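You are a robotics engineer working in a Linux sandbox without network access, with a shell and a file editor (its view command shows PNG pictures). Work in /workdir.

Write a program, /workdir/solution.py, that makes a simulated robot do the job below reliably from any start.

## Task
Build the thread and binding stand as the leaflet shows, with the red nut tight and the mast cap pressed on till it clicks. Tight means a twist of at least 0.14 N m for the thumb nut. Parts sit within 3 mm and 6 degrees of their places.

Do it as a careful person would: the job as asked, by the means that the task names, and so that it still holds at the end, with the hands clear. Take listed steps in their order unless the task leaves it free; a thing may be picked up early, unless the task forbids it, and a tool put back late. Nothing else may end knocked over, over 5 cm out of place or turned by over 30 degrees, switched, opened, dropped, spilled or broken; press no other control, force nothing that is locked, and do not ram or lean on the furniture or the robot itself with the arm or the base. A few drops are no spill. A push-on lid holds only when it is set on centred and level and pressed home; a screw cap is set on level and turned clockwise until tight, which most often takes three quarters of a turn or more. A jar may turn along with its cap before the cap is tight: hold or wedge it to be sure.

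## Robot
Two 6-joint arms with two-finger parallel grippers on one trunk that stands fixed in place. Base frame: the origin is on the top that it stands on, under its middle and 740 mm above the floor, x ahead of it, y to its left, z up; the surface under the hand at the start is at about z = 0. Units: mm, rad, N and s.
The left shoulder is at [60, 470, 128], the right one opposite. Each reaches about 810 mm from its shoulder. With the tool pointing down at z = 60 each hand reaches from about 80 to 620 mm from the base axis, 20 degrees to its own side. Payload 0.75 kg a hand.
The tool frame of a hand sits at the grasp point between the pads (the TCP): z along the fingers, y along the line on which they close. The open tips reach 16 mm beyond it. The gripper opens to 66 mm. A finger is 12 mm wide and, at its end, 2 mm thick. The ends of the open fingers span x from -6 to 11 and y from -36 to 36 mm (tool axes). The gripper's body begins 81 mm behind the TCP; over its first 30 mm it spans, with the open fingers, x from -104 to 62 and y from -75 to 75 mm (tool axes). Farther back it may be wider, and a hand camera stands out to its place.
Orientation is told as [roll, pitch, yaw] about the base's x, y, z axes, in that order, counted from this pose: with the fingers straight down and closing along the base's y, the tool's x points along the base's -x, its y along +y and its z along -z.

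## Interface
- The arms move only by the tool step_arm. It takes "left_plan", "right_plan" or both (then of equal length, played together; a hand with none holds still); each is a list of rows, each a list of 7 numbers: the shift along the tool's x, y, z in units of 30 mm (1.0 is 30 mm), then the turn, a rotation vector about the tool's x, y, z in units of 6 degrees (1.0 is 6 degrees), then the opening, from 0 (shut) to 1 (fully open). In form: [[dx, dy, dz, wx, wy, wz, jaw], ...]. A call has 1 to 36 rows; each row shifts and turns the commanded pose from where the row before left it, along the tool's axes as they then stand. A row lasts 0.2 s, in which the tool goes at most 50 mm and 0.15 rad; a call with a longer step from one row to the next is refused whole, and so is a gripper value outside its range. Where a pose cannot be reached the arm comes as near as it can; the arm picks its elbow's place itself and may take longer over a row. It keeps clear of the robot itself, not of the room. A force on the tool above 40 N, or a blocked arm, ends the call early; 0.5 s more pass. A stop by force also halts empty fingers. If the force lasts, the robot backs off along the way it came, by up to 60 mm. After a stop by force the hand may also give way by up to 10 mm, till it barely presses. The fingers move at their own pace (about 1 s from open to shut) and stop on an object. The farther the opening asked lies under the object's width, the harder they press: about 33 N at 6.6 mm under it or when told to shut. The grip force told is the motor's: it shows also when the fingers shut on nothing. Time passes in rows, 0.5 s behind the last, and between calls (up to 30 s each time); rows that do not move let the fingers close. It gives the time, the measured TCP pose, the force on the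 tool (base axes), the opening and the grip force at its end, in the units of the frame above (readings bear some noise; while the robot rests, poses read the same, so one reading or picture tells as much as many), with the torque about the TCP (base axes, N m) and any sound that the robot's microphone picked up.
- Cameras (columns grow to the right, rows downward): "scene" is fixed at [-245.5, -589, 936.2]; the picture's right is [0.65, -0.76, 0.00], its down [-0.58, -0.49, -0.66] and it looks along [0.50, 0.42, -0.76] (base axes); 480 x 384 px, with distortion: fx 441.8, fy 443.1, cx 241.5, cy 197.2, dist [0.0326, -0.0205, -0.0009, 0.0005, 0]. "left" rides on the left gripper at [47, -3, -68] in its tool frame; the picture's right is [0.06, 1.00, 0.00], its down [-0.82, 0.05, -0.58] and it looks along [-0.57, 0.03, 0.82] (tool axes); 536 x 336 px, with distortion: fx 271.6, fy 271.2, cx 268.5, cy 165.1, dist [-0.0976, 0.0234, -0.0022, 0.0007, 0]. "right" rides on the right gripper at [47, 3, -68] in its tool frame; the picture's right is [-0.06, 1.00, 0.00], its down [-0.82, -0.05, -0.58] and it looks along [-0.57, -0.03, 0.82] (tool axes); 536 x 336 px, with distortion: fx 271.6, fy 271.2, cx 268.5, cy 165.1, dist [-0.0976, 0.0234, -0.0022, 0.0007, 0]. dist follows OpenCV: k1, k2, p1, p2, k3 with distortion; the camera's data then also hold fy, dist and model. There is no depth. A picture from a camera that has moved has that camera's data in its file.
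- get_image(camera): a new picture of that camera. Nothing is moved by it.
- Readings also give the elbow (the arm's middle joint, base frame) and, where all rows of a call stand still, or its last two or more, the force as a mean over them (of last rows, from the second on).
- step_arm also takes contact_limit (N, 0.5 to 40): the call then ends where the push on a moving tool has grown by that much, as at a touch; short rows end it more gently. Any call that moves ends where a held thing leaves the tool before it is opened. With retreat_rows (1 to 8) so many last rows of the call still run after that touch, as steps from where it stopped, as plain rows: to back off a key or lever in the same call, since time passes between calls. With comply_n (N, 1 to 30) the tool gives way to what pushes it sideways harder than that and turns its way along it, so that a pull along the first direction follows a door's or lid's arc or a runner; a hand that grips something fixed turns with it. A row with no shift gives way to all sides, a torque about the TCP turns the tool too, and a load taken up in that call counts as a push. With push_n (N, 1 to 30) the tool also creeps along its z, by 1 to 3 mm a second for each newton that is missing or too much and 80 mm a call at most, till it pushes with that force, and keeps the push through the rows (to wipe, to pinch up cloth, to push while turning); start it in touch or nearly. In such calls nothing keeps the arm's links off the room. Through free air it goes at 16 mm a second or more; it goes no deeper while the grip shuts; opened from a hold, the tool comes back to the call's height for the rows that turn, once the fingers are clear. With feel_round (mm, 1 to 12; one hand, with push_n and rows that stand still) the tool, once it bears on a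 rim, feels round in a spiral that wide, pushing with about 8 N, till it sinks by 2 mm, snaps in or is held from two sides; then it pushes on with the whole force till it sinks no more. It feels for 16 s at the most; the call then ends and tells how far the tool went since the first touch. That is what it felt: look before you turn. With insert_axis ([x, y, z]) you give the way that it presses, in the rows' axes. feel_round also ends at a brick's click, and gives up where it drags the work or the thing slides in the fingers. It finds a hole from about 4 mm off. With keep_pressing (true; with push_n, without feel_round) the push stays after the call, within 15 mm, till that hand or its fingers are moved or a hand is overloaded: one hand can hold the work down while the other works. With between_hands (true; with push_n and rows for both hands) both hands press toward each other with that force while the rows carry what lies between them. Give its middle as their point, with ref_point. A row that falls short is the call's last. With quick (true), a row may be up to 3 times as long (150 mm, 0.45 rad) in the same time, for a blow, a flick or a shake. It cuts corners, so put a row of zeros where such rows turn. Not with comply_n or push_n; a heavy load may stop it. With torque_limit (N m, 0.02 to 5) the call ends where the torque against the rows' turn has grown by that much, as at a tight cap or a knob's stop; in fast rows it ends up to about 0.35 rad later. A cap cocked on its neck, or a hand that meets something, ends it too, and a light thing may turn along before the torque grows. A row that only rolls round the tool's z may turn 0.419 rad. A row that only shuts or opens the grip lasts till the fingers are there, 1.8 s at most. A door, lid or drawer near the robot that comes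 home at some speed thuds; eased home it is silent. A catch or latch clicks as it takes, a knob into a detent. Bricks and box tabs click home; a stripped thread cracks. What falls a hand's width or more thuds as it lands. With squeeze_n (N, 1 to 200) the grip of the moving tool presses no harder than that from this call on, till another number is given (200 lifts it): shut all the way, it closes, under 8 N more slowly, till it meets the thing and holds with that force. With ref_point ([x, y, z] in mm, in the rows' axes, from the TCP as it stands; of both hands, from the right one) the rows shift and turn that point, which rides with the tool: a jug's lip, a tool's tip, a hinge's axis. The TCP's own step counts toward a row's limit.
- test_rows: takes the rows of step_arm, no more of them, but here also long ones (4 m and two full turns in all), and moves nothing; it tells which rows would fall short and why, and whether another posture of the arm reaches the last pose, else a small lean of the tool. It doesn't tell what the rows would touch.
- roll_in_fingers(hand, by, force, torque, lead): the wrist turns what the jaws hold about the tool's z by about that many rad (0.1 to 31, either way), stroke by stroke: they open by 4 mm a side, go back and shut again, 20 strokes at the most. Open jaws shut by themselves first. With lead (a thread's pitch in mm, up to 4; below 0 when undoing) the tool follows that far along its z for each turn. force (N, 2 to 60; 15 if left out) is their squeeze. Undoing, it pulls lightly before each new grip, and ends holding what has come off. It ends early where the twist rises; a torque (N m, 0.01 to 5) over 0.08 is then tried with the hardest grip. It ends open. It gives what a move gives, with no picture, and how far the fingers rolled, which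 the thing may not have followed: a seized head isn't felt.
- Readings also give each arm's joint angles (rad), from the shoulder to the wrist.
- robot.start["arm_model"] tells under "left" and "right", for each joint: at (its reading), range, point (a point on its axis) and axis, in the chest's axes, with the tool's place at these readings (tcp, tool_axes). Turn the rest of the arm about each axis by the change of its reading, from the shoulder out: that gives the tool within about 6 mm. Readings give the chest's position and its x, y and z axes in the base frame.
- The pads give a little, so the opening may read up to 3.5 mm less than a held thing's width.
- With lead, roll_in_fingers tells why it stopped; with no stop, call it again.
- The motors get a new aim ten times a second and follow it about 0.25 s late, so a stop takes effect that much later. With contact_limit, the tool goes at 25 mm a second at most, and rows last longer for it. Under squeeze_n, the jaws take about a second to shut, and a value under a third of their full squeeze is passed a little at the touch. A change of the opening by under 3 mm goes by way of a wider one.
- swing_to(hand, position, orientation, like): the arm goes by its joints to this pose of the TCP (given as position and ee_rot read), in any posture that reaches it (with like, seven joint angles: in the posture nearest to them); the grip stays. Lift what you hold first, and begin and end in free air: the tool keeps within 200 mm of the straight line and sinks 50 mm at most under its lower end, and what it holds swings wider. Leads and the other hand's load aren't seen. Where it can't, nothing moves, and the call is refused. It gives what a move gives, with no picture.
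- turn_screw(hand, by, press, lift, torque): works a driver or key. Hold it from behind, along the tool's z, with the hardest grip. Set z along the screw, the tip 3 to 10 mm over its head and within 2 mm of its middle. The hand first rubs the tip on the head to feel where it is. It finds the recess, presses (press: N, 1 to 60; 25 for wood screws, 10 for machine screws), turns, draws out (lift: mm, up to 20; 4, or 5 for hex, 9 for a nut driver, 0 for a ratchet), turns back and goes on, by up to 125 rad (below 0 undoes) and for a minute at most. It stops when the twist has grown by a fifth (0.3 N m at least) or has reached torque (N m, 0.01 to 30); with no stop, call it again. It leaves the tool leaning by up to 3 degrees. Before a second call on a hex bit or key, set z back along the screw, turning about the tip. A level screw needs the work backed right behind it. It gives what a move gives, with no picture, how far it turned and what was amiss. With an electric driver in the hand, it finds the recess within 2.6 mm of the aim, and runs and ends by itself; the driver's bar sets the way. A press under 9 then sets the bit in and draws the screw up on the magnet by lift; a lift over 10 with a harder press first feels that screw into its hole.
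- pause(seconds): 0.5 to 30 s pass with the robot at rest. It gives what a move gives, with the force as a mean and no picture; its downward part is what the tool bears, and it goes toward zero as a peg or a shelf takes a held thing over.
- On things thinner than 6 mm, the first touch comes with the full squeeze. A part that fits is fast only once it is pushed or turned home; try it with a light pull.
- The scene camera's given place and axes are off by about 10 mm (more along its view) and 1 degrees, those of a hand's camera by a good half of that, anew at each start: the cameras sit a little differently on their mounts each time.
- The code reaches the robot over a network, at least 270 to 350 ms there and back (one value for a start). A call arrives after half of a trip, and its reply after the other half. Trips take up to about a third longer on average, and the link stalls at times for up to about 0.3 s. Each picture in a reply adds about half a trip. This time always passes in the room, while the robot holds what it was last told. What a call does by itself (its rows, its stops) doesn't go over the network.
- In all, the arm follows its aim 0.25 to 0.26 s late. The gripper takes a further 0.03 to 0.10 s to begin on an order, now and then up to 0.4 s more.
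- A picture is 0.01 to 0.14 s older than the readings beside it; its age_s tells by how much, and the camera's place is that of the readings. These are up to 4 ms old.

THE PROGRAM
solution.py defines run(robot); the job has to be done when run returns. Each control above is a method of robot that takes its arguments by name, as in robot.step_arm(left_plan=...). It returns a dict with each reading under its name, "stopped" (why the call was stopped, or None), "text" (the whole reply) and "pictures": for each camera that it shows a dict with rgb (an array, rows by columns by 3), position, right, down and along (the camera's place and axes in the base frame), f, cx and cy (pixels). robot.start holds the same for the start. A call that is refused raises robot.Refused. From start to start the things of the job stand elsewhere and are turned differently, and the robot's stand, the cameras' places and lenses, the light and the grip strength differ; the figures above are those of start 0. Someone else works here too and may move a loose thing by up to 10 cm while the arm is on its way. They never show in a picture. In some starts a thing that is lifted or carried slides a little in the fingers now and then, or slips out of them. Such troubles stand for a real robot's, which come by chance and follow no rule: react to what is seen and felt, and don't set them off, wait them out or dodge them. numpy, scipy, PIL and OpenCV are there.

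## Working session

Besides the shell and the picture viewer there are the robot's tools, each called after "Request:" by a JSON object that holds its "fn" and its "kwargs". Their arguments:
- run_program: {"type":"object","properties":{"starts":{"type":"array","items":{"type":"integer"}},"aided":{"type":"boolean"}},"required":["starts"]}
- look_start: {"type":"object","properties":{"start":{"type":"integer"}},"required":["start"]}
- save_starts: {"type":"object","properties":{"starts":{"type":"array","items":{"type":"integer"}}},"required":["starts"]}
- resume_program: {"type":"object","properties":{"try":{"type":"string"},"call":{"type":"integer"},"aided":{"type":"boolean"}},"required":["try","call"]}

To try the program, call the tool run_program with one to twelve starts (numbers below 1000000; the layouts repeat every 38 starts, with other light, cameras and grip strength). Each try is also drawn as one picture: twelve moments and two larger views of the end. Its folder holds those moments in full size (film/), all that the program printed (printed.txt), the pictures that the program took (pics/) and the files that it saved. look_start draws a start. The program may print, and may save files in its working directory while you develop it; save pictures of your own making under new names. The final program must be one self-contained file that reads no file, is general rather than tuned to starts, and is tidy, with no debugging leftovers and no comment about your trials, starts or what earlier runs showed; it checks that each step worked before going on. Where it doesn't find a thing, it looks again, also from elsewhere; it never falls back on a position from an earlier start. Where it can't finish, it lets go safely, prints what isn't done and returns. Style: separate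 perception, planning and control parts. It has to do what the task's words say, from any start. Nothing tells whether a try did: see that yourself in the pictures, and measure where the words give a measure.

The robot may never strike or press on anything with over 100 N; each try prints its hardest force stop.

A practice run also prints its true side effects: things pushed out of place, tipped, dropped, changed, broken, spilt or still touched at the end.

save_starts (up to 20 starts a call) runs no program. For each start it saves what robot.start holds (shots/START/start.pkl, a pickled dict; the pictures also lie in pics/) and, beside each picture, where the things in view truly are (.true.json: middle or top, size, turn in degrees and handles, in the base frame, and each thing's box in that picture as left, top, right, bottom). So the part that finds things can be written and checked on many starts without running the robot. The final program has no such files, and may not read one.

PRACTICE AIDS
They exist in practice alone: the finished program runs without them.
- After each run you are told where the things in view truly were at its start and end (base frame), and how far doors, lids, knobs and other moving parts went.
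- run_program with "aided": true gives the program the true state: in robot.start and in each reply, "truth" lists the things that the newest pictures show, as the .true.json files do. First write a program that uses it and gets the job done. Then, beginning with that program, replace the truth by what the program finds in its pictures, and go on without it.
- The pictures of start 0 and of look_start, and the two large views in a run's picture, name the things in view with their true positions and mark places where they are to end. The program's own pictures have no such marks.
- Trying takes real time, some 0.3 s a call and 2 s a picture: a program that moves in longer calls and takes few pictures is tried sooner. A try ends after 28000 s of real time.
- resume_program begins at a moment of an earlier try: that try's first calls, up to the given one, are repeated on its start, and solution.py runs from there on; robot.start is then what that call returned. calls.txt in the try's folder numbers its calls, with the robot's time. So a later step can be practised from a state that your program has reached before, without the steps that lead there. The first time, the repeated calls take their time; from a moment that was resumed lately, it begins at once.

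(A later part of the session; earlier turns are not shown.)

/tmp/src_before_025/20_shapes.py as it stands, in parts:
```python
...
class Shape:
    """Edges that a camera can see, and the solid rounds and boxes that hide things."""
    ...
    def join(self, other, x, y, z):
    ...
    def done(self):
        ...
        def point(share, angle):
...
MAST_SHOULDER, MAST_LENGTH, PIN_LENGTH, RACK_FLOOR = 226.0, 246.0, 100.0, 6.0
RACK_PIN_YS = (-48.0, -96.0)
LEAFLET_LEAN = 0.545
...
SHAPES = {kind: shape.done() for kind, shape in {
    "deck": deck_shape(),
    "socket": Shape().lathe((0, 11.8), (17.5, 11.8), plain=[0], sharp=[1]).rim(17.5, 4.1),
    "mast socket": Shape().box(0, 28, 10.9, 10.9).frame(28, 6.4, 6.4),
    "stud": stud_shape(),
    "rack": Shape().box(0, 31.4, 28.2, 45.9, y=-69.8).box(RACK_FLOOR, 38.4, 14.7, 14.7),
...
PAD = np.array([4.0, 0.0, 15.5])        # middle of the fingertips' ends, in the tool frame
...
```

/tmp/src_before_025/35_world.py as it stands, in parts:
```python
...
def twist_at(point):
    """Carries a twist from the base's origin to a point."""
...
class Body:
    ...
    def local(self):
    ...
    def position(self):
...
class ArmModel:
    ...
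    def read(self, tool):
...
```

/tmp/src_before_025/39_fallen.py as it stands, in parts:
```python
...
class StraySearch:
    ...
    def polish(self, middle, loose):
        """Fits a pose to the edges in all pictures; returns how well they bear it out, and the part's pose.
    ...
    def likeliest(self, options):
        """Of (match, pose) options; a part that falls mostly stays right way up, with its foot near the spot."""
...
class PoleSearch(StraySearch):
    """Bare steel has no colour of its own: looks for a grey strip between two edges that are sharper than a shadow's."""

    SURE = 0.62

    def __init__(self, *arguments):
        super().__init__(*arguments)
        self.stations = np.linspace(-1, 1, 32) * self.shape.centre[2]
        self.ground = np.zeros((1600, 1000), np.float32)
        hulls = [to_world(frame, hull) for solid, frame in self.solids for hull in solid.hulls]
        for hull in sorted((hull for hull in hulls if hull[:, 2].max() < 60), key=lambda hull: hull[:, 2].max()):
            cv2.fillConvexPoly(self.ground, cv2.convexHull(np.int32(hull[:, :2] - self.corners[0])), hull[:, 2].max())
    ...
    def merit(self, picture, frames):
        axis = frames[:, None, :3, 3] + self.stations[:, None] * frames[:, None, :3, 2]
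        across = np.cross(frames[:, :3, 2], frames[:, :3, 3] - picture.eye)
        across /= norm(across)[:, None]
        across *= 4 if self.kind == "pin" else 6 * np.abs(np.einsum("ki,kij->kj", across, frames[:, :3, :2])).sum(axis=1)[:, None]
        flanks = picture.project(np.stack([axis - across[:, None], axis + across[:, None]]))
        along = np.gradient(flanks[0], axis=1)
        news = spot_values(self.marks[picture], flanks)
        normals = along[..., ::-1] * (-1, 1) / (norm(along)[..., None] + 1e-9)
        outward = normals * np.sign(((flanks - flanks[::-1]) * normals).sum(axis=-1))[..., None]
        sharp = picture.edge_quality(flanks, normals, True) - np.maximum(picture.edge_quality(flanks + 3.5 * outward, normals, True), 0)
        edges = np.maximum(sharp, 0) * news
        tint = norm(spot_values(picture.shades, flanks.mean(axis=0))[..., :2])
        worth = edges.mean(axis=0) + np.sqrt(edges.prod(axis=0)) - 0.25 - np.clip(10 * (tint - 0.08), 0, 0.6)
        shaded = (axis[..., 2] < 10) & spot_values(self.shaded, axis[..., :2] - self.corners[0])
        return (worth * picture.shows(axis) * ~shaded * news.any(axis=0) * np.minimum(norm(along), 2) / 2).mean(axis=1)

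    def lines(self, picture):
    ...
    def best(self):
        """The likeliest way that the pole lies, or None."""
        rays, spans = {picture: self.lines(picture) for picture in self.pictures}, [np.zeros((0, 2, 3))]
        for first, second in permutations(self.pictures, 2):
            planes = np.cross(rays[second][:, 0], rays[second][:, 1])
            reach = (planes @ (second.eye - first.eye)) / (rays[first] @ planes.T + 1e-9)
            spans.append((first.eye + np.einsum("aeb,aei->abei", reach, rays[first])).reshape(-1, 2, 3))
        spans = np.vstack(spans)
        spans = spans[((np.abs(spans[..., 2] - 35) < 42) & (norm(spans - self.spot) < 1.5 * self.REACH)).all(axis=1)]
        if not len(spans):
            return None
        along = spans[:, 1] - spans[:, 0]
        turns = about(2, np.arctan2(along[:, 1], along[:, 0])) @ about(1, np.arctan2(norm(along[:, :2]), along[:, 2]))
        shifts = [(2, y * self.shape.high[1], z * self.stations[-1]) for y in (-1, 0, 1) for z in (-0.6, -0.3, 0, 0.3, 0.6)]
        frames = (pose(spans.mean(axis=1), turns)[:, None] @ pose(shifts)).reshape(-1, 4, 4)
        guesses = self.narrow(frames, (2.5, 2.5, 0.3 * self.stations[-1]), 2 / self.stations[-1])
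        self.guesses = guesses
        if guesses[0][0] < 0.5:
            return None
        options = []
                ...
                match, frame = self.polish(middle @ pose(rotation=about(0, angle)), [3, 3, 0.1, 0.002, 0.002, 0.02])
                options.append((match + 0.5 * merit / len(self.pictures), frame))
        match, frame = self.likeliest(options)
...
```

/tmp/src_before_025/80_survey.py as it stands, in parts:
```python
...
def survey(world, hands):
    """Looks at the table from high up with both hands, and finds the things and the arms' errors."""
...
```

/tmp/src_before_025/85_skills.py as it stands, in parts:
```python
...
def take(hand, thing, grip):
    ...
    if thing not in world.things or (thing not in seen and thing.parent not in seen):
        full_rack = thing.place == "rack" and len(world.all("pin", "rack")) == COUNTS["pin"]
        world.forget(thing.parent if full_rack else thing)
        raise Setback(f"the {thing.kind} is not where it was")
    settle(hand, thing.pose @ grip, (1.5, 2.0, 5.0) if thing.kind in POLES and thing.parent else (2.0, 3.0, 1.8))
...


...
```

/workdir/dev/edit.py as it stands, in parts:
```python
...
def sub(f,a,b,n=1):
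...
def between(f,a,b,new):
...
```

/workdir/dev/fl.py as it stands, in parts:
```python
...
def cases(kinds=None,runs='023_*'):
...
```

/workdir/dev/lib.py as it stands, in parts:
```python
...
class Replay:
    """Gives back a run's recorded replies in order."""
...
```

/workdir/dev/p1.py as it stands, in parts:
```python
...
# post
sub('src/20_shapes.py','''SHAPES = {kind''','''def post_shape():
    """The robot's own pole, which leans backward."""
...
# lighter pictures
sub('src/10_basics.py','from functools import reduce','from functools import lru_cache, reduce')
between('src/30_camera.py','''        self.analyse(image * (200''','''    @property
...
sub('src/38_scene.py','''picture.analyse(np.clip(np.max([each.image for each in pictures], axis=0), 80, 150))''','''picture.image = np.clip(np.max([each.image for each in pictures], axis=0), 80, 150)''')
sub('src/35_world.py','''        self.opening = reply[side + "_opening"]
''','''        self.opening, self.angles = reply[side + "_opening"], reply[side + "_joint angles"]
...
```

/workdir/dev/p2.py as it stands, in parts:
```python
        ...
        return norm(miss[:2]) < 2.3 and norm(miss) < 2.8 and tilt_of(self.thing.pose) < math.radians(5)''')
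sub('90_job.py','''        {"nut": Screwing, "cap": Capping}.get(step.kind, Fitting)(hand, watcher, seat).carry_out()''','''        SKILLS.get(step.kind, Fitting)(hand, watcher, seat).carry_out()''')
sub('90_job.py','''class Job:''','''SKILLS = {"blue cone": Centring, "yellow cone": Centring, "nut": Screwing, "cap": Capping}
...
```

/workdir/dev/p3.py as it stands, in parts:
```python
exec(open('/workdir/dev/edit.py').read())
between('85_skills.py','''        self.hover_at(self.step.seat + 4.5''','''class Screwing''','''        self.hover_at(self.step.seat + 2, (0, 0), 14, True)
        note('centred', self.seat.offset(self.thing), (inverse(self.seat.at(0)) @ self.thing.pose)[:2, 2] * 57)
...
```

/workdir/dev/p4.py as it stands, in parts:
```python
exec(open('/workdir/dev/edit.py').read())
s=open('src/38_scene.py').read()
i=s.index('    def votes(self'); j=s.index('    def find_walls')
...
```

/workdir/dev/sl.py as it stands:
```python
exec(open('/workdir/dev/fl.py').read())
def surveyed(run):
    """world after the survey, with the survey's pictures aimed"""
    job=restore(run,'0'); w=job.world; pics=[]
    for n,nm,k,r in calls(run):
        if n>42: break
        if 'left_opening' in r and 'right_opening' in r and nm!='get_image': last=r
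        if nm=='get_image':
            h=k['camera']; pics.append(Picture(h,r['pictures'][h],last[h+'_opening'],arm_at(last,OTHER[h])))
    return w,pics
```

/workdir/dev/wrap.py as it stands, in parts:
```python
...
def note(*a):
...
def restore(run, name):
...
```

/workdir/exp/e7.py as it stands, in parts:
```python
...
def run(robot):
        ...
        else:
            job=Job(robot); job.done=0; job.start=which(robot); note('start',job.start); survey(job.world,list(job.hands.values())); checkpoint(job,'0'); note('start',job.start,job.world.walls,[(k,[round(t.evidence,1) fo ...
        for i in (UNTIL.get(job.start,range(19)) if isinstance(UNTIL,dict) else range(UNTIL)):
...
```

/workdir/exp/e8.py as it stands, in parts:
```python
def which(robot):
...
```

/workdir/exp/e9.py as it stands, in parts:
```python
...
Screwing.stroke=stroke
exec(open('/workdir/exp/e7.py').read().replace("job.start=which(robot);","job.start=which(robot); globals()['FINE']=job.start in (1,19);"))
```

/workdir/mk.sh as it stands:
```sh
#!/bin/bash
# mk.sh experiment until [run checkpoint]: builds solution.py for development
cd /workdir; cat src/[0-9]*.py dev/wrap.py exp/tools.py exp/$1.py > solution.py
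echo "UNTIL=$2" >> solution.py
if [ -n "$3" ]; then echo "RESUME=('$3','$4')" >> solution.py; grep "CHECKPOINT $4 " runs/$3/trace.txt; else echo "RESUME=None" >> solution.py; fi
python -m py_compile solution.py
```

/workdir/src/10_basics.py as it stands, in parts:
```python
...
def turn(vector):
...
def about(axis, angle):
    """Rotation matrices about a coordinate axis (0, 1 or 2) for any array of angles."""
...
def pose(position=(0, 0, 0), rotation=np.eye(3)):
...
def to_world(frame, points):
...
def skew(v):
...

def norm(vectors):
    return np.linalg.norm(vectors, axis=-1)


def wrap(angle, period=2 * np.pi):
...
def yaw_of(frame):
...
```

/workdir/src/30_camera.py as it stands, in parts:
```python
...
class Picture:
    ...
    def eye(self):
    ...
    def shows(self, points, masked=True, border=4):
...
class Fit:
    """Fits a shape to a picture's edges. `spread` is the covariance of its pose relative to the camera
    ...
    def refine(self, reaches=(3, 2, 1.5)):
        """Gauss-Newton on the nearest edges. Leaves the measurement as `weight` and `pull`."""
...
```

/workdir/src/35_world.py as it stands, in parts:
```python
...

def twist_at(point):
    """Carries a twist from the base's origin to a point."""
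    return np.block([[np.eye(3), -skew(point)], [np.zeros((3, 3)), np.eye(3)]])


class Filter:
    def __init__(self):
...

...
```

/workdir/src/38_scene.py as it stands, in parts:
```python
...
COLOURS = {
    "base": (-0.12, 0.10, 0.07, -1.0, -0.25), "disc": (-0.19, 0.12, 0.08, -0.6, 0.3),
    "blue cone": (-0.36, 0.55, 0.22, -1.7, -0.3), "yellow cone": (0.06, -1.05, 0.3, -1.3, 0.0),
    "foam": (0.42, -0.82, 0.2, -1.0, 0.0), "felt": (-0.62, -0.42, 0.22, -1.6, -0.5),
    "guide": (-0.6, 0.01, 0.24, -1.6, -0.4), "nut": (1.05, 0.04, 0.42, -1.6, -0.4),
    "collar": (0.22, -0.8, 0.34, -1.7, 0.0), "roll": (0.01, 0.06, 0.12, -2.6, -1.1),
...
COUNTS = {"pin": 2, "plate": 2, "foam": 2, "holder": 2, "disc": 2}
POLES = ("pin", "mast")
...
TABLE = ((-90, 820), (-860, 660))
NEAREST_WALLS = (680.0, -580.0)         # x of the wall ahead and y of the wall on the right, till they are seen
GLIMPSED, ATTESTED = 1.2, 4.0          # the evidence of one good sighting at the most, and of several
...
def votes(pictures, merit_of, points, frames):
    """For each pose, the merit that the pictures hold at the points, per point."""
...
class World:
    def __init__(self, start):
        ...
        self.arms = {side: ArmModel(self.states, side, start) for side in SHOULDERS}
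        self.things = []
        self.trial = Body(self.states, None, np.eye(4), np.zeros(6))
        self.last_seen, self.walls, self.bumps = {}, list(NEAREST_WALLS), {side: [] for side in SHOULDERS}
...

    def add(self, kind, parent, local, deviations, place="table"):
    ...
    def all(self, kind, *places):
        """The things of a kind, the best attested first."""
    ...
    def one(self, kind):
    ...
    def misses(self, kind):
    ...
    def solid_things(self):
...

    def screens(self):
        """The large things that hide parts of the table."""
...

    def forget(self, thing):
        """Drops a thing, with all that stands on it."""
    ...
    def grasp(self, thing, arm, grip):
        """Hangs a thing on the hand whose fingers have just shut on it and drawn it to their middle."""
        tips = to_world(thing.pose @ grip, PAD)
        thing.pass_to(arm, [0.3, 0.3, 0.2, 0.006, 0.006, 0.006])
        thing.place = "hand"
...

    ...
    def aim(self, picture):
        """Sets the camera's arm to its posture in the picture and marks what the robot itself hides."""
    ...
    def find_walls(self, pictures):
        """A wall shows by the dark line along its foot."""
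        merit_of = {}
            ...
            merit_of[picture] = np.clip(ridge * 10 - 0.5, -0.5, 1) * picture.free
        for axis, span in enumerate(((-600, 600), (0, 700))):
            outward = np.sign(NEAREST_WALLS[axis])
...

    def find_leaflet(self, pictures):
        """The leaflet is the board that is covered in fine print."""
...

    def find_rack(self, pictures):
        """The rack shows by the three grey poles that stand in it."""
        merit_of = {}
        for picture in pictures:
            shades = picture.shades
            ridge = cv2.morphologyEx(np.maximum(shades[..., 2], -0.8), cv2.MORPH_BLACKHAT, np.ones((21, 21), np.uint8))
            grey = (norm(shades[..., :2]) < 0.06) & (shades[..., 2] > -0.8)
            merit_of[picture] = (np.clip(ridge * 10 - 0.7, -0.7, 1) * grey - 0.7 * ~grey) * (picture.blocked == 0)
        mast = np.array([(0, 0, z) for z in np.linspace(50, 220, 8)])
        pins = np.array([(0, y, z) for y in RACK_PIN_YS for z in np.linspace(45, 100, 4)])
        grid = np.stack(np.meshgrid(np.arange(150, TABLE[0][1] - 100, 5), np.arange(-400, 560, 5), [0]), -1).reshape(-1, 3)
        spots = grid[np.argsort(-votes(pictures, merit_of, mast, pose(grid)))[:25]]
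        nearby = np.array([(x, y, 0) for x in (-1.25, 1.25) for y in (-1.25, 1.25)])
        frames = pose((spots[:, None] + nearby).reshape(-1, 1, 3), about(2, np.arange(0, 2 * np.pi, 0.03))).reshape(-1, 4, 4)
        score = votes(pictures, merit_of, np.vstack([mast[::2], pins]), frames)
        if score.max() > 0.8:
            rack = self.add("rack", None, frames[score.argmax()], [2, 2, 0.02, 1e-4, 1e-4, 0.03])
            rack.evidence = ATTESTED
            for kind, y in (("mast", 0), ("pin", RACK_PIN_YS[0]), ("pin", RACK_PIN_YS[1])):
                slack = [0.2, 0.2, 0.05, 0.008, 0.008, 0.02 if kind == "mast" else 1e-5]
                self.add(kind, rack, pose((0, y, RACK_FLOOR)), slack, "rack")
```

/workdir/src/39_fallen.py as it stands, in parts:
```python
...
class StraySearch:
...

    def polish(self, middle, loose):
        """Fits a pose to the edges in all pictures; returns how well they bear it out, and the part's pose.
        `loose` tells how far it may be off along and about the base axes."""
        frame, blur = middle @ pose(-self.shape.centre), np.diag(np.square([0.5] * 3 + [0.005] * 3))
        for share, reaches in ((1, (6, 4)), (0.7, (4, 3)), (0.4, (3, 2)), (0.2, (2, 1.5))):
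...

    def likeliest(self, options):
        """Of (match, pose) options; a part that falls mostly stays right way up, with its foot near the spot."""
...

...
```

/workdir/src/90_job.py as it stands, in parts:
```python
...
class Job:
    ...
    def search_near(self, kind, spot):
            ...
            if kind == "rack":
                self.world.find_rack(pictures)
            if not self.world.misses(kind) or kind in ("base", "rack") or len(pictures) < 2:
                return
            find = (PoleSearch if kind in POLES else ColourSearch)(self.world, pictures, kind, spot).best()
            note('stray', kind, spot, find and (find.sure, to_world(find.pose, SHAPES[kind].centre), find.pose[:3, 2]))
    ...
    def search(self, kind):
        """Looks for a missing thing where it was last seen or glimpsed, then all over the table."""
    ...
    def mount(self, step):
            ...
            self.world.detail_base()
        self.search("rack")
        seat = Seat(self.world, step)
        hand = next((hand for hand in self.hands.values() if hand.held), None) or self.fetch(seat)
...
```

```bash
cd /workdir; export OMP_NUM_THREADS=1 OPENBLAS_NUM_THREADS=1; cat > /tmp/ed1.py <<'E'
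exec(open('/workdir/dev/edit.py').read())
# one multi-view fit for all users
between('39_fallen.py','''    def polish(self, middle, loose):''','''    def likeliest(''','''    def polish(self, middle, loose):
        return fit_to_all(self.pictures, self.shape, middle @ pose(-self.shape.centre), loose, self.solids + self.screens)

''')
open('/workdir/src/30_camera.py','a').write('''

def fit_to_all(pictures, shape, frame, loose, blockers):
    """Fits a pose to the edges in all pictures; returns how well they bear it out, and the pose.
    `loose` tells how far the shape's middle may be off along and about the base axes."""
    blur = np.diag(np.square([0.5] * 3 + [0.005] * 3))
    for share, reaches in ((1, (6, 4)), (0.7, (4, 3)), (0.4, (3, 2)), (0.2, (2, 1.5))):
        carry = twist_at(-frame[:3, :3] @ shape.centre)
        spread = carry @ np.diag(np.square(share * np.array(loose))) @ carry.T
        fits = [Fit(picture, shape, frame, spread + blur, blockers) for picture in pictures]
        fits = [fit for fit in fits if fit.refine(reaches)]
        terms = sum((np.linalg.solve(np.eye(6) + fit.weight @ blur, np.c_[fit.weight, fit.pull]) for fit in fits), np.zeros((6, 7)))
        change = spread @ np.linalg.solve(np.eye(6) + terms[:, :6] @ spread, terms[:, 6])
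        frame = pose(frame[:3, 3] + change[:3], turn(change[3:]) @ frame[:3, :3])
    return sum(fit.match * fit.share for fit in fits) / (0.4 + sum(fit.share for fit in fits)), frame
''')
between('35_world.py','def twist_at(point):','class Filter:','')
sub('10_basics.py','def norm(vectors):','''def twist_at(point):
    """Carries a twist from the base's origin to a point."""
    return np.block([[np.eye(3), -skew(point)], [np.zeros((3, 3)), np.eye(3)]])


def norm(vectors):''')
f='38_scene.py'
between(f,'''    def find_rack(self, pictures):''',None,'''    def find_rack(self, pictures):
        """The grey poles that stand in the rack hint at its pose, and the edges of the whole tell which hint is right."""
        merit_of = {}
        for picture in pictures:
            shades = picture.shades
            ridge = cv2.morphologyEx(np.maximum(shades[..., 2], -0.8), cv2.MORPH_BLACKHAT, np.ones((21, 21), np.uint8))
            grey = (norm(shades[..., :2]) < 0.06) & (shades[..., 2] > -0.8)
            merit_of[picture] = (np.clip(ridge * 10 - 0.7, -0.7, 1) * grey - 0.7 * ~grey) * (picture.blocked == 0)
        whole = reduce(lambda shape, pole: shape.join(SHAPES[pole[0]], 0, pole[1], RACK_FLOOR), self.racked,
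                       Shape().join(SHAPES["rack"], 0, 0, 0)).done()
        points = np.vstack([np.linspace((0, y, 48), (0, y, 0.9 * SHAPES[kind].high[2]), 8) for kind, y in self.racked])
        grid = np.stack(np.meshgrid(np.arange(150, TABLE[0][1] - 100, 5), np.arange(-400, 560, 5), [0]), -1).reshape(-1, 3)
        spots = grid[np.argsort(-votes(pictures, merit_of, points[:8], pose(grid)))[:150]]
        frames = pose(spots[:, None], about(2, np.arange(0, 2 * np.pi, 0.06))).reshape(-1, 4, 4)
        frames = frames[np.argsort(-votes(pictures, merit_of, points[::2], frames))]
        blockers = [(thing.shape, thing.pose) for thing in self.solid_things()] + self.fixtures
        options = []
        while len(frames) and len(options) < 30 and not any(match > 0.6 for match, _ in options):
            near = [picture for picture in pictures if picture.shows(to_world(frames[0], whole.hulls[0])).any()]
            near.sort(key=lambda picture: norm(picture.eye - frames[0, :3, 3]))
            options.append(fit_to_all(near[:8], whole, frames[0], [5, 5, 0.1, 1e-3, 1e-3, 0.06], blockers))
            frames = frames[(norm(frames[:, :3, 3] - frames[0, :3, 3]) > 9) | (norm(frames[:, :3, 0] - frames[0, :3, 0]) > 0.25)]
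        self.options = options
        match, frame = max(options, key=lambda option: option[0])
        if match > 0.3:
            rack = self.add("rack", None, pose(frame[:3, 3] * (1, 1, 0), about(2, yaw_of(frame))), [2, 2, 0.02, 1e-4, 1e-4, 0.03])
            rack.evidence = ATTESTED
            for kind, y in self.racked:
                slack = [0.2, 0.2, 0.05, 0.008, 0.008, 0.02 if kind == "mast" else 1e-5]
                self.add(kind, rack, pose((0, y, RACK_FLOOR)), slack, "rack")
''')
sub(f,'''        self.things = []
''','''        self.things, self.racked = [], list(RACKED)
''')
sub(f,'''        tips = to_world(thing.pose @ grip, PAD)
''','''        if thing.place == "rack":
            self.racked.remove(min(self.racked, key=lambda pole: abs(pole[1] - thing.local[1, 3])))
        tips = to_world(thing.pose @ grip, PAD)
''')
sub('20_shapes.py','RACK_PIN_YS = (-48.0, -96.0)','RACKED = (("mast", 0.0), ("pin", -48.0), ("pin", -96.0))')
between(f,'''        for axis, span in enumerate(((-600, 600), (0, 700))):''','''    def find_leaflet''','''        parts = [thing for thing in self.things if thing.kind in COLOURS and thing.evidence > ATTESTED]
        for axis, span in enumerate(((-600, 600), (0, 700))):
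            outward = np.sign(NEAREST_WALLS[axis])
            nearest = max([abs(NEAREST_WALLS[axis])] + [outward * part.position[axis] + part.shape.high[0] + 55 for part in parts])
            places = outward * np.arange(nearest - 50, nearest + 300, 4)
            line = np.outer(np.linspace(*span, 40), np.eye(3)[1 - axis])
            score = votes(pictures, merit_of, line, pose(np.outer(places, np.eye(3)[axis])))
            self.walls[axis] = places[score.argmax()] + outward * 6 if score.max() > 0.25 else outward * nearest

''')
sub(f,'''"""A wall shows by the dark line along its foot."""''','''"""A wall shows by the dark line along its foot; one that does not is taken to stand right behind the parts."""''')
E
python /tmp/ed1.py; grep -n RACK_PIN src/*.py; cat > /tmp/t4.py <<'E'
exec(open('/workdir/dev/sl.py').read())
runs=sorted(glob.glob('/workdir/runs/02[1346]_*/ck_0.pkl'))[::-1]
for r in runs[int(sys.argv[1])::2]:
    run=r.split('/')[-2]
    w,pics=surveyed(run); old=w.one('rack'); P=old.pose; w.forget(old); w.racked=list(RACKED)
    for p in pics: w.aim(p)
    t0=time.time(); w.find_rack(pics); n=w.one('rack')
    print(run,round(old.evidence,1),n and ((n.position-P[:3,3])[:2].round(1),round(wrap(yaw_of(n.pose)-yaw_of(P))*57)),np.array([o[0] for o in w.options]).round(2),round(time.time()-t0),flush=True)
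E
python /tmp/t4.py 0 > /tmp/a.txt & python /tmp/t4.py 1 > /tmp/b.txt; wait; cat /tmp/a.txt /tmp/b.txt | cut -c1-240
```

```text
026_start48 4.0 (array([ 37.8, -32.7]), -9) [0.27 0.61] 6
024_start4 10.5 (array([ 0.2, -0. ]), 0) [0.69] 4
024_start35 8.0 (array([-0. ,  0.3]), 1) [0.58 0.53 0.32 0.57 0.22 0.25 0.19 0.26 0.22 0.28 0.22 0.27 0.21 0.28 0.24 0.18 0.22 0.2  0.21 0.18 0.28 0.3  0.29 0.21 0.23 0.25 0.23 0.23 0.2  0.22] 52
024_start32 9.4 (array([ 0.9, -0.5]), 1) [0.53 0.53 0.31 0.52 0.27 0.54 0.26 0.3  0.25 0.27 0.29 0.23 0.25 0.3  0.29 0.28 0.21 0.21 0.28 0.22 0.23 0.23 0.32 0.24 0.26 0.23 0.2  0.24 0.26 0.25] 52
024_start26 9.0 (array([ 3.4, -0.8]), -2) [0.66] 4
024_start23 6.7 (array([-0.9,  0.1]), -1) [0.54 0.5  0.26 0.22 0.23 0.2  0.24 0.31 0.22 0.24 0.22 0.19 0.25 0.25 0.23 0.23 0.25 0.21 0.23 0.23 0.26 0.23 0.19 0.2  0.24 0.22 0.22 0.25 0.25 0.24] 41
024_start13 9.4 (array([-0.8, -0.5]), 1) [0.66] 5
023_start8 0.3 (array([9. , 5.6]), -12) [0.67] 3
023_start5 5.6 (array([1.2, 0. ]), -1) [0.59 0.59 0.28 0.59 0.25 0.33 0.44 0.25 0.32 0.26 0.29 0.24 0.27 0.23 0.26 0.28 0.27 0.2  0.25 0.27 0.23 0.21 0.23 0.23 0.24 0.24 0.25 0.24 0.25 0.22] 49
023_start28 5.6 (array([-0.6,  1.1]), 1) [0.58 0.6  0.35 0.26 0.23 0.27 0.3  0.24 0.34 0.24 0.26 0.27 0.22 0.3  0.28 0.27 0.26 0.22 0.26 0.27 0.27 0.26 0.23 0.27 0.29 0.23 0.24 0.29 0.2  0.24] 52
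023_start18 6.6 (array([-0.3, -0.1]), 0) [0.62] 4
023_start16 6.0 (array([0.4, 0.3]), 0) [0.65] 4
023_start11 5.9 (array([-0.3,  0. ]), 0) [0.31 0.65] 6
021_start7 2.7 (array([-0.1,  0.4]), -1) [0.51 0.26 0.29 0.24 0.29 0.23 0.21 0.24 0.29 0.27 0.37 0.31 0.26 0.25 0.21 0.26 0.23 0.23 0.28 0.21 0.18 0.2  0.23 0.24 0.26 0.33 0.21 0.11 0.23 0.21] 39
021_start3 5.9 (array([1. , 0.2]), -1) [0.63] 4
021_start28 5.9 (array([0.9, 0.6]), 0) [0.6  0.59 0.38 0.27 0.28 0.23 0.27 0.33 0.28 0.31 0.24 0.24 0.3  0.26 0.26 0.26 0.32 0.28 0.28 0.24 0.23 0.28 0.23 0.25 0.23 0.22 0.26 0.26 0.25 0.25] 38
021_start2 6.6 (array([1.2, 0. ]), 0) [0.66] 3
021_start15 7.0 (array([ 0.1, -0. ]), 0) [0.68] 5
021_start1 6.1 (array([ 2.5, -0.5]), -1) [0.59 0.6  0.59 0.32 0.35 0.33 0.36 0.29 0.27 0.3  0.38 0.6 ] 20
026_start41 10.8 (array([-0.2,  0.1]), 0) [0.69] 4
024_start36 9.7 (array([-0.1,  0.3]), 2) [0.58 0.58 0.26 0.3  0.25 0.27 0.22 0.31 0.26 0.23 0.41 0.24 0.3  0.33 0.26 0.26 0.31 0.27 0.18 0.22 0.35 0.25 0.22 0.3  0.26 0.23 0.26 0.24 0.27 0.22] 56
024_start33 10.1 (array([ 2.2, -0.1]), -1) [0.37 0.64] 6
024_start31 10.2 (array([-0.2,  0.1]), -1) [0.69] 5
024_start25 11.0 (array([ 0.6, -0. ]), 0) [0.59 0.6 ] 7
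024_start2 10.3 (array([1.2, 0. ]), 0) [0.65] 5
024_start10 10.9 (array([0.2, 0.1]), -1) [0.57 0.31 0.24 0.57 0.3  0.25 0.26 0.31 0.26 0.29 0.28 0.24 0.28 0.24 0.21 0.32 0.2  0.24 0.27 0.29 0.28 0.26 0.26 0.24 0.24 0.21 0.3  0.23 0.31 0.25] 49
023_start6 4.6 (array([-1.7,  0.4]), 1) [0.6  0.6  0.35 0.27 0.57 0.36 0.3  0.27 0.25 0.31 0.28 0.24 0.24 0.28 0.27 0.21 0.3  0.33 0.31 0.25 0.22 0.25 0.27 0.27 0.23 0.28 0.2  0.34 0.23 0.24] 53
023_start3 5.3 (array([0.5, 0. ]), 0) [0.63] 4
023_start22 6.0 (array([-0.2,  0.3]), -1) [0.73] 4
023_start17 5.8 (array([-0. , -0.2]), -1) [0.38 0.34 0.69] 7
023_start12 6.0 (array([-0.1, -0.5]), 0) [0.64] 4
023_start0 7.4 (array([ 0.2, -0.1]), 0) [0.67] 4
021_start34 6.8 (array([-0.2,  0.2]), 1) [0.65] 4
021_start29 5.0 (array([-0.2,  0.2]), 0) [0.41 0.62] 6
021_start21 4.9 (array([-1.1,  0.4]), -1) [0.54 0.55 0.29 0.31 0.29 0.23 0.23 0.28 0.28 0.31 0.24 0.24 0.28 0.21 0.25 0.24 0.29 0.25 0.24 0.35 0.28 0.26 0.23 0.19 0.25 0.07 0.24 0.23 0.23 0.09] 48
021_start19 6.6 (array([-0. , -0.3]), 0) [0.61] 4
021_start11 5.9 (array([-0.2,  0. ]), 0) [0.65] 4
021_start0 7.5 (array([-0. , -0.1]), 0) [0.67] 4
```

```bash
cd /workdir; export OMP_NUM_THREADS=1 OPENBLAS_NUM_THREADS=1; cat > /tmp/ed1.py <<'E'
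exec(open('/workdir/dev/edit.py').read())
f='38_scene.py'
sub(f,"match > 0.6 for match","match > 0.5 for match")
between(f,'''        if match > 0.3:
            rack =''',None,'''        if match > 0.42:
            frame = pose(frame[:3, 3] * (1, 1, 0), about(2, yaw_of(frame)))
            self.add("rack", None, frame, [2, 2, 0.02, 1e-4, 1e-4, 0.03]).evidence = ATTESTED
            for kind, y in self.racked:
                self.add_to_rack(kind, y)

    def add_to_rack(self, kind, y):
        slack = [0.2, 0.2, 0.05, 0.008, 0.008, 0.02 if kind == "mast" else 1e-5]
        self.add(kind, self.one("rack"), pose((0, y, RACK_FLOOR)), slack, "rack")

    def find_in_rack(self, kind, pictures):
        """A pole that slips out of the fingers may drop back into its hole."""
        for y in [hole[1] for hole in RACKED if hole[0] == kind and hole not in self.racked]:
            frame = self.one("rack").pose @ pose((0, y, RACK_FLOOR))
            match = fit_to_all(pictures, SHAPES[kind], frame, [1, 1, 0.1, 0.015, 0.015, 0.02], self.blockers())[0]
            note('in rack', kind, y, match)
            if match > 0.45 and self.misses(kind):
                self.racked = sorted([*self.racked, (kind, y)])
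                self.add_to_rack(kind, y)
''')
sub(f,'''        blockers = [(thing.shape, thing.pose) for thing in self.solid_things()] + self.fixtures
''','')
sub(f,"[5, 5, 0.1, 1e-3, 1e-3, 0.06], blockers))","[5, 5, 0.1, 1e-3, 1e-3, 0.06], self.blockers()))")
sub(f,'''    def screens(self):''','''    def blockers(self):
        return [(thing.shape, thing.pose) for thing in self.solid_things()] + self.fixtures

    def screens(self):''')
sub('85_skills.py','''        full_rack = thing.place == "rack" and len(world.all("pin", "rack")) == COUNTS["pin"]
        world.forget(thing.parent if full_rack else thing)
''','''        world.forget(thing.parent if thing.place == "rack" else thing)
''')
sub('90_job.py','''                self.world.find_rack(pictures)
''','''                self.world.find_rack(pictures)
            elif kind in POLES:
                self.world.find_in_rack(kind, pictures)
''')
sub('90_job.py','''        self.search("rack")
''','''        if step.kind in POLES:
            self.search("rack")
''')
f='39_fallen.py'
sub(f,'''        axis = frames[:, None, :3, 3] + self.stations[:, None] * frames[:, None, :3, 2]
''','''        """Edges count for a pose along the pole, and against it where they run on past the pole's ends."""
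        stations = np.linspace(-1.5, 1.5, 48) * self.stations[-1]
        axis = frames[:, None, :3, 3] + stations[:, None] * frames[:, None, :3, 2]
''')
sub(f,'''        return (worth * picture.shows(axis) * ~shaded * news.any(axis=0) * np.minimum(norm(along), 2) / 2).mean(axis=1)
''','''        worth *= picture.shows(axis) * ~shaded * news.any(axis=0) * np.minimum(norm(along), 2) / 2
        return worth[:, 8:-8].mean(axis=1) - np.maximum(worth[:, np.r_[:7, -7:0]], 0).mean(axis=1)
''')
E
python /tmp/ed1.py; sed -i 's/^    w.things=\[t for t in w.things if not (t.kind in POLES and t.place==.table.)\]/&/' dev/f3.py; (python dev/f3.py pin,mast > /tmp/a.txt &  RUNS='023_*' OUT=b python dev/f3.py pin,mast > /tmp/b.txt; wait); cat /tmp/a.txt /tmp/b.txt | sed 's/array//g' | cut -c1-130
cat > /tmp/t5.py <<'E'
exec(open('/workdir/dev/fl.py').read())
for run,ck in list(cases(['pin','mast'],'024_*'))+list(cases(['pin','mast'],'023_*')):
    job=restore(run,ck); w=job.world; rack=w.one('rack'); out=[]
    have=[(t.kind,min((y for k,y in RACKED),key=lambda y:abs(y-t.local[1,3]))) for t in w.things if t.place=='rack']
    for kind,y in RACKED:
        keep=w.things; w.things=[t for t in keep if not (t.place=='rack' and abs(t.local[1,3]-y)<10)]
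        out.append(('+' if (kind,y) in have else '-')+'%.2f'%fit_to_all(job.pics, SHAPES[kind], rack.pose@pose((0,y,RACK_FLOOR)), [1, 1, 0.1, 0.015, 0.015, 0.02], w.blockers())[0]); w.things=keep
    print(*out,end=' | ')
E
python /tmp/t5.py
```

```text
start23 f100 pin 3 -> (True, ([304.,  66.,  19.]), ([ 0.89, -0.45,  0.  ])) [1.18 1.17 0.61] [0.76 0.76 0.75] 16.8
start25 f116 mast 3 -> (True, ([274.,  82.,  21.]), ([-0.92,  0.4 ,  0.  ])) [1.49 1.46 1.03] [0.9  0.89 0.82] 23.7
start25 f600 pin 3 -> (True, ([332.,  59.,  19.]), ([ 1.  , -0.05,  0.  ])) [1.05 1.03 1.03] [0.68 0.68 0.67] 18.1
start25 f700 pin 3 -> (False, ([366., -37.,   4.]), ([-0.,  1., -0.])) [0.89 0.76 0.75] [0.59 0.59 0.58] 13.1
start26 f116 mast 3 -> (True, ([317., 169.,  21.]), ([-0.94, -0.33, -0.  ])) [1.7  1.7  1.09] [0.97 0.95 0.93] 21.2
start26 f216 mast 3 -> (True, ([323., 171.,  21.]), ([-0.94, -0.33,  0.  ])) [0.55 0.54 0.39] [0.62 0.62 0.62] 18.6
start26 f600 pin 3 -> (True, ([340., 172.,  19.]), ([-0.94, -0.34, -0.  ])) [1.62 1.61 1.13] [0.78 0.78 0.78] 12.4
start31 f100 pin 3 -> (True, ([410., 207.,   4.]), ([-0.72,  0.7 , -0.  ])) [0.92 0.91 0.63] [0.62 0.62 0.58] 17.5
start31 f200 pin 3 -> (True, ([409., 209.,   4.]), ([-0.71,  0.71,  0.  ])) [1.23 1.22 0.69] [0.74 0.74 0.69] 16.5
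start31 f316 mast 3 -> (True, ([346., 236.,   6.]), ([-0.92,  0.39,  0.  ])) [1.2  1.05 0.61] [0.65 0.64 0.56] 17.4
start31 f416 mast 3 -> (True, ([389., 220.,  14.]), ([ 0.92, -0.39, -0.02])) [1.57 1.56 0.76] [0.66 0.65 0.65] 22.3
start32 f100 pin 3 -> (True, ([396., 111.,  30.]), ([0.89, 0.4 , 0.21])) [1.32 1.31 0.78] [0.67 0.67 0.67] 18.4
start33 f500 pin 3 -> (True, ([276.,  92.,  20.]), ([0.94, 0.05, 0.33])) [2.02 2.   1.07] [0.94 0.94 0.93] 18.7
start35 f416 mast 3 -> (False, ([408., 240.,  24.]), ([-0.62,  0.77, -0.15])) [0.62 0.58 0.52] [0.57 0.54 0.51] 24.5
start35 f516 mast 3 -> None [0.3  0.29 0.26] [] 12.7
start36 f516 mast 3 -> (False, ([266., 172.,  31.]), ([-0.93,  0.35, -0.13])) [0.67 0.65 0.4 ] [0.38 0.38 0.36] 19.4
start36 f616 mast 3 -> None [0.2  0.2  0.05] [] 13.3
start36 f716 mast 3 -> None [0.3  0.3  0.21] [] 13.9
start12 f16 mast 2 -> (True, ([314.,  64.,  21.]), ([-0.89, -0.46, -0.  ])) [1.31 1.3  0.65] [0.99 0.98 0.9 ] 11.6
start16 f0 pin 2 -> (False, ([329., 127.,  59.]), ([-0.27, -0.72,  0.64])) [0.56 0.52 0.5 ] [0.54 0.53 0.53] 8.1
start16 f1 pin 2 -> (True, ([389.,  26.,  14.]), ([0.77, 0.6 , 0.21])) [0.72 0.7  0.66] [0.65 0.64 0.56] 9.4
start16 f16 mast 2 -> (True, ([249., -20.,  21.]), ([-0.93, -0.36,  0.  ])) [0.89 0.86 0.49] [0.8 0.8 0.8] 10.6
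start17 f1 pin 2 -> (False, ([258.,   3.,  12.]), ([-0.85, -0.5 , -0.17])) [0.51 0.5  0.49] [0.55 0.55 0.54] 11.0
start17 f16 mast 2 -> (True, ([359.,  67.,  28.]), ([-0.9 , -0.43, -0.09])) [0.78 0.76 0.45] [0.66 0.66 0.62] 11.7
start18 f0 pin 3 -> (True, ([418.,  20.,  28.]), ([-0.76,  0.62, -0.18])) [1.55 1.47 0.7 ] [0.75 0.75 0.74] 21.7
start18 f1 pin 2 -> (False, ([350., -98.,  19.]), ([0.49, 0.87, 0.  ])) [0.75 0.73 0.68] [0.6  0.56 0.55] 9.7
start18 f16 mast 2 -> (False, ([ 468., -116.,    6.]), ([ 0.33, -0.94, -0.  ])) [0.51 0.5  0.42] [0.49 0.49 0.45] 10.1
start22 f0 pin 2 -> (True, ([402., -14.,  15.]), ([-0.85, -0.49,  0.21])) [0.95 0.95 0.93] [0.64 0.64 0.54] 9.2
start22 f16 mast 2 -> (True, ([282., -84.,  21.]), ([-0.86, -0.51,  0.  ])) [1.05 1.03 0.62] [0.85 0.84 0.8 ] 12.4
start28 f0 pin 2 -> (True, ([338.,  60.,  19.]), ([-1.  ,  0.04, -0.  ])) [0.81 0.78 0.37] [0.78 0.77 0.77] 8.3
start28 f1 pin 2 -> (True, ([349., -74.,  29.]), ([ 0.09, -0.98, -0.19])) [1.73 1.72 0.96] [1.07 1.07 1.05] 9.0
start28 f16 mast 2 -> None [0.36 0.34 0.32] [] 8.0
start5 f0 pin 2 -> (True, ([310.,  66.,  19.]), ([-0.92,  0.39, -0.  ])) [0.74 0.74 0.44] [0.76 0.76 0.75] 7.8
start5 f16 mast 2 -> (True, ([386.,   0.,  21.]), ([-0.3 , -0.95,  0.  ])) [0.92 0.92 0.44] [0.78 0.78 0.69] 12.7
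start6 f0 pin 3 -> (True, ([386.,  52.,  19.]), ([ 0.92, -0.39, -0.  ])) [2.27 2.23 0.77] [1.   1.   0.99] 23.7
start6 f1 pin 3 -> (True, ([386.,  52.,  19.]), ([-0.92,  0.39, -0.  ])) [1.88 1.87 1.32] [0.89 0.88 0.88] 19.0
start6 f16 mast 2 -> None [0.21 0.21 0.17] [] 6.9
start8 f0 pin 2 -> None [0.43 0.43 0.37] [] 8.4
+0.47 +0.58 -0.10 | -0.07 +0.61 +0.60 | -0.12 -0.17 +0.62 | -0.15 -0.18 +0.67 | -0.15 +0.72 +0.68 | -0.11 +0.54 +0.69 | -0.14 -0.67 +0.69 | +0.57 +0.60 -0.18 | +0.53 +0.62 -0.14 | -0.13 -0.17 -0.17 | -0.15 -0.15 -0.16 | +0.46 -0.17 -0.18 | +0.50 -0.14 -0.14 | -0.10 +0.46 -0.07 | -0.06 +0.55 -0.14 | -0.13 +0.68 -0.10 | -0.09 +0.68 -0.12 | -0.10 +0.67 -0.06 | -0.13 -0.16 -0.21 | +0.48 +0.56 -0.23 | +0.41 -0.14 -0.23 | -0.08 -0.00 -0.00 | +0.48 -0.11 -0.15 | -0.07 -0.10 -0.21 | +0.57 +0.68 -0.17 | +0.59 -0.12 -0.08 | -0.05 -0.07 -0.20 | +0.61 +0.74 -0.36 | -0.07 +0.74 -0.17 | +0.46 +0.69 -0.17 | +0.58 -0.12 -0.17 | -0.09 -0.14 -0.10 | +0.45 +0.73 -0.18 | -0.10 +0.70 -0.16 | +0.53 +0.62 -0.15 | +0.59 -0.19 -0.17 | -0.05 -0.08 -0.21 | +0.20 +0.53 -0.19 | 
```

```bash
cd /workdir; export OMP_NUM_THREADS=1 OPENBLAS_NUM_THREADS=1; cat > /tmp/ed1.py <<'E'
exec(open('/workdir/dev/edit.py').read())
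sub('38_scene.py',"if match > 0.45 and self.misses","if match > 0.4 and self.misses")
sub('39_fallen.py',"match + 0.5 * merit","match + 0.7 * merit")
sub('39_fallen.py',"SURE = 0.62","SURE = 0.68")
s=open('/workdir/exp/e7.py').read().replace("job.start=which(robot); note('start',job.start)","job.start=0").replace("[round(t.evidence,1) for t in job.world.all(k)]","[round(float(t.evidence),1) for t in job.world.all(k)]")
open('/workdir/exp/e7.py','w').write(s)
E
python /tmp/ed1.py; cat > /tmp/t6.py <<'E'
exec(open('/workdir/dev/lib.py').read()); note=lambda *a:None
run=sys.argv[1]; R=Replay(run); job=Job(R); t0=time.time(); survey(job.world,list(job.hands.values())); w=job.world
print(run,w.walls,[(t.kind,t.position.round(),round(t.evidence,1)) for t in w.things if t.kind in ('rack','mast','pin')],time.time()-t0)
E
python /tmp/t6.py 026_start41 & python /tmp/t6.py 026_start48; wait; ./mk.sh e7 19
```

```text
026_start48 [np.float64(752.0), np.float64(-796.0)] [('rack', array([431.,  73.,  -0.]), np.float64(11.2)), ('mast', array([431.,  73.,   6.]), np.float64(4.2)), ('pin', array([455.,  32.,   6.]), np.float64(3.2)), ('pin', array([479.,  -9.,   6.]), np.float64(3.5))] 49.322245359420776
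026_start41 [np.float64(800.0), np.float64(-843.4033155590205)] [('rack', array([447.,   7.,   0.]), np.float64(10.7)), ('mast', array([447.,   7.,   6.]), np.float64(3.1)), ('pin', array([449., -41.,   6.]), np.float64(4.5)), ('pin', array([451., -89.,   6.]), np.float64(5.4))] 51.628058195114136
```

```bash
cd /workdir && ./mk.sh e7 19 && wc -l solution.py src/*.py && python -c "import ast;ast.parse(open('solution.py').read())" && ls runs | tail -5 && df -h /workdir | tail -1
```

```text
  2774 solution.py
   176 src/10_basics.py
   285 src/20_shapes.py
   252 src/30_camera.py
   167 src/35_world.py
   434 src/38_scene.py
   221 src/39_fallen.py
   107 src/50_space.py
   168 src/55_grips.py
    44 src/58_views.py
   240 src/70_control.py
    61 src/80_survey.py
   374 src/85_skills.py
   164 src/90_job.py
  5467 total
025_start47
025_start48
025_start49
026_start41
026_start48
/dev/vda        252G   11G   71G  13% /
```

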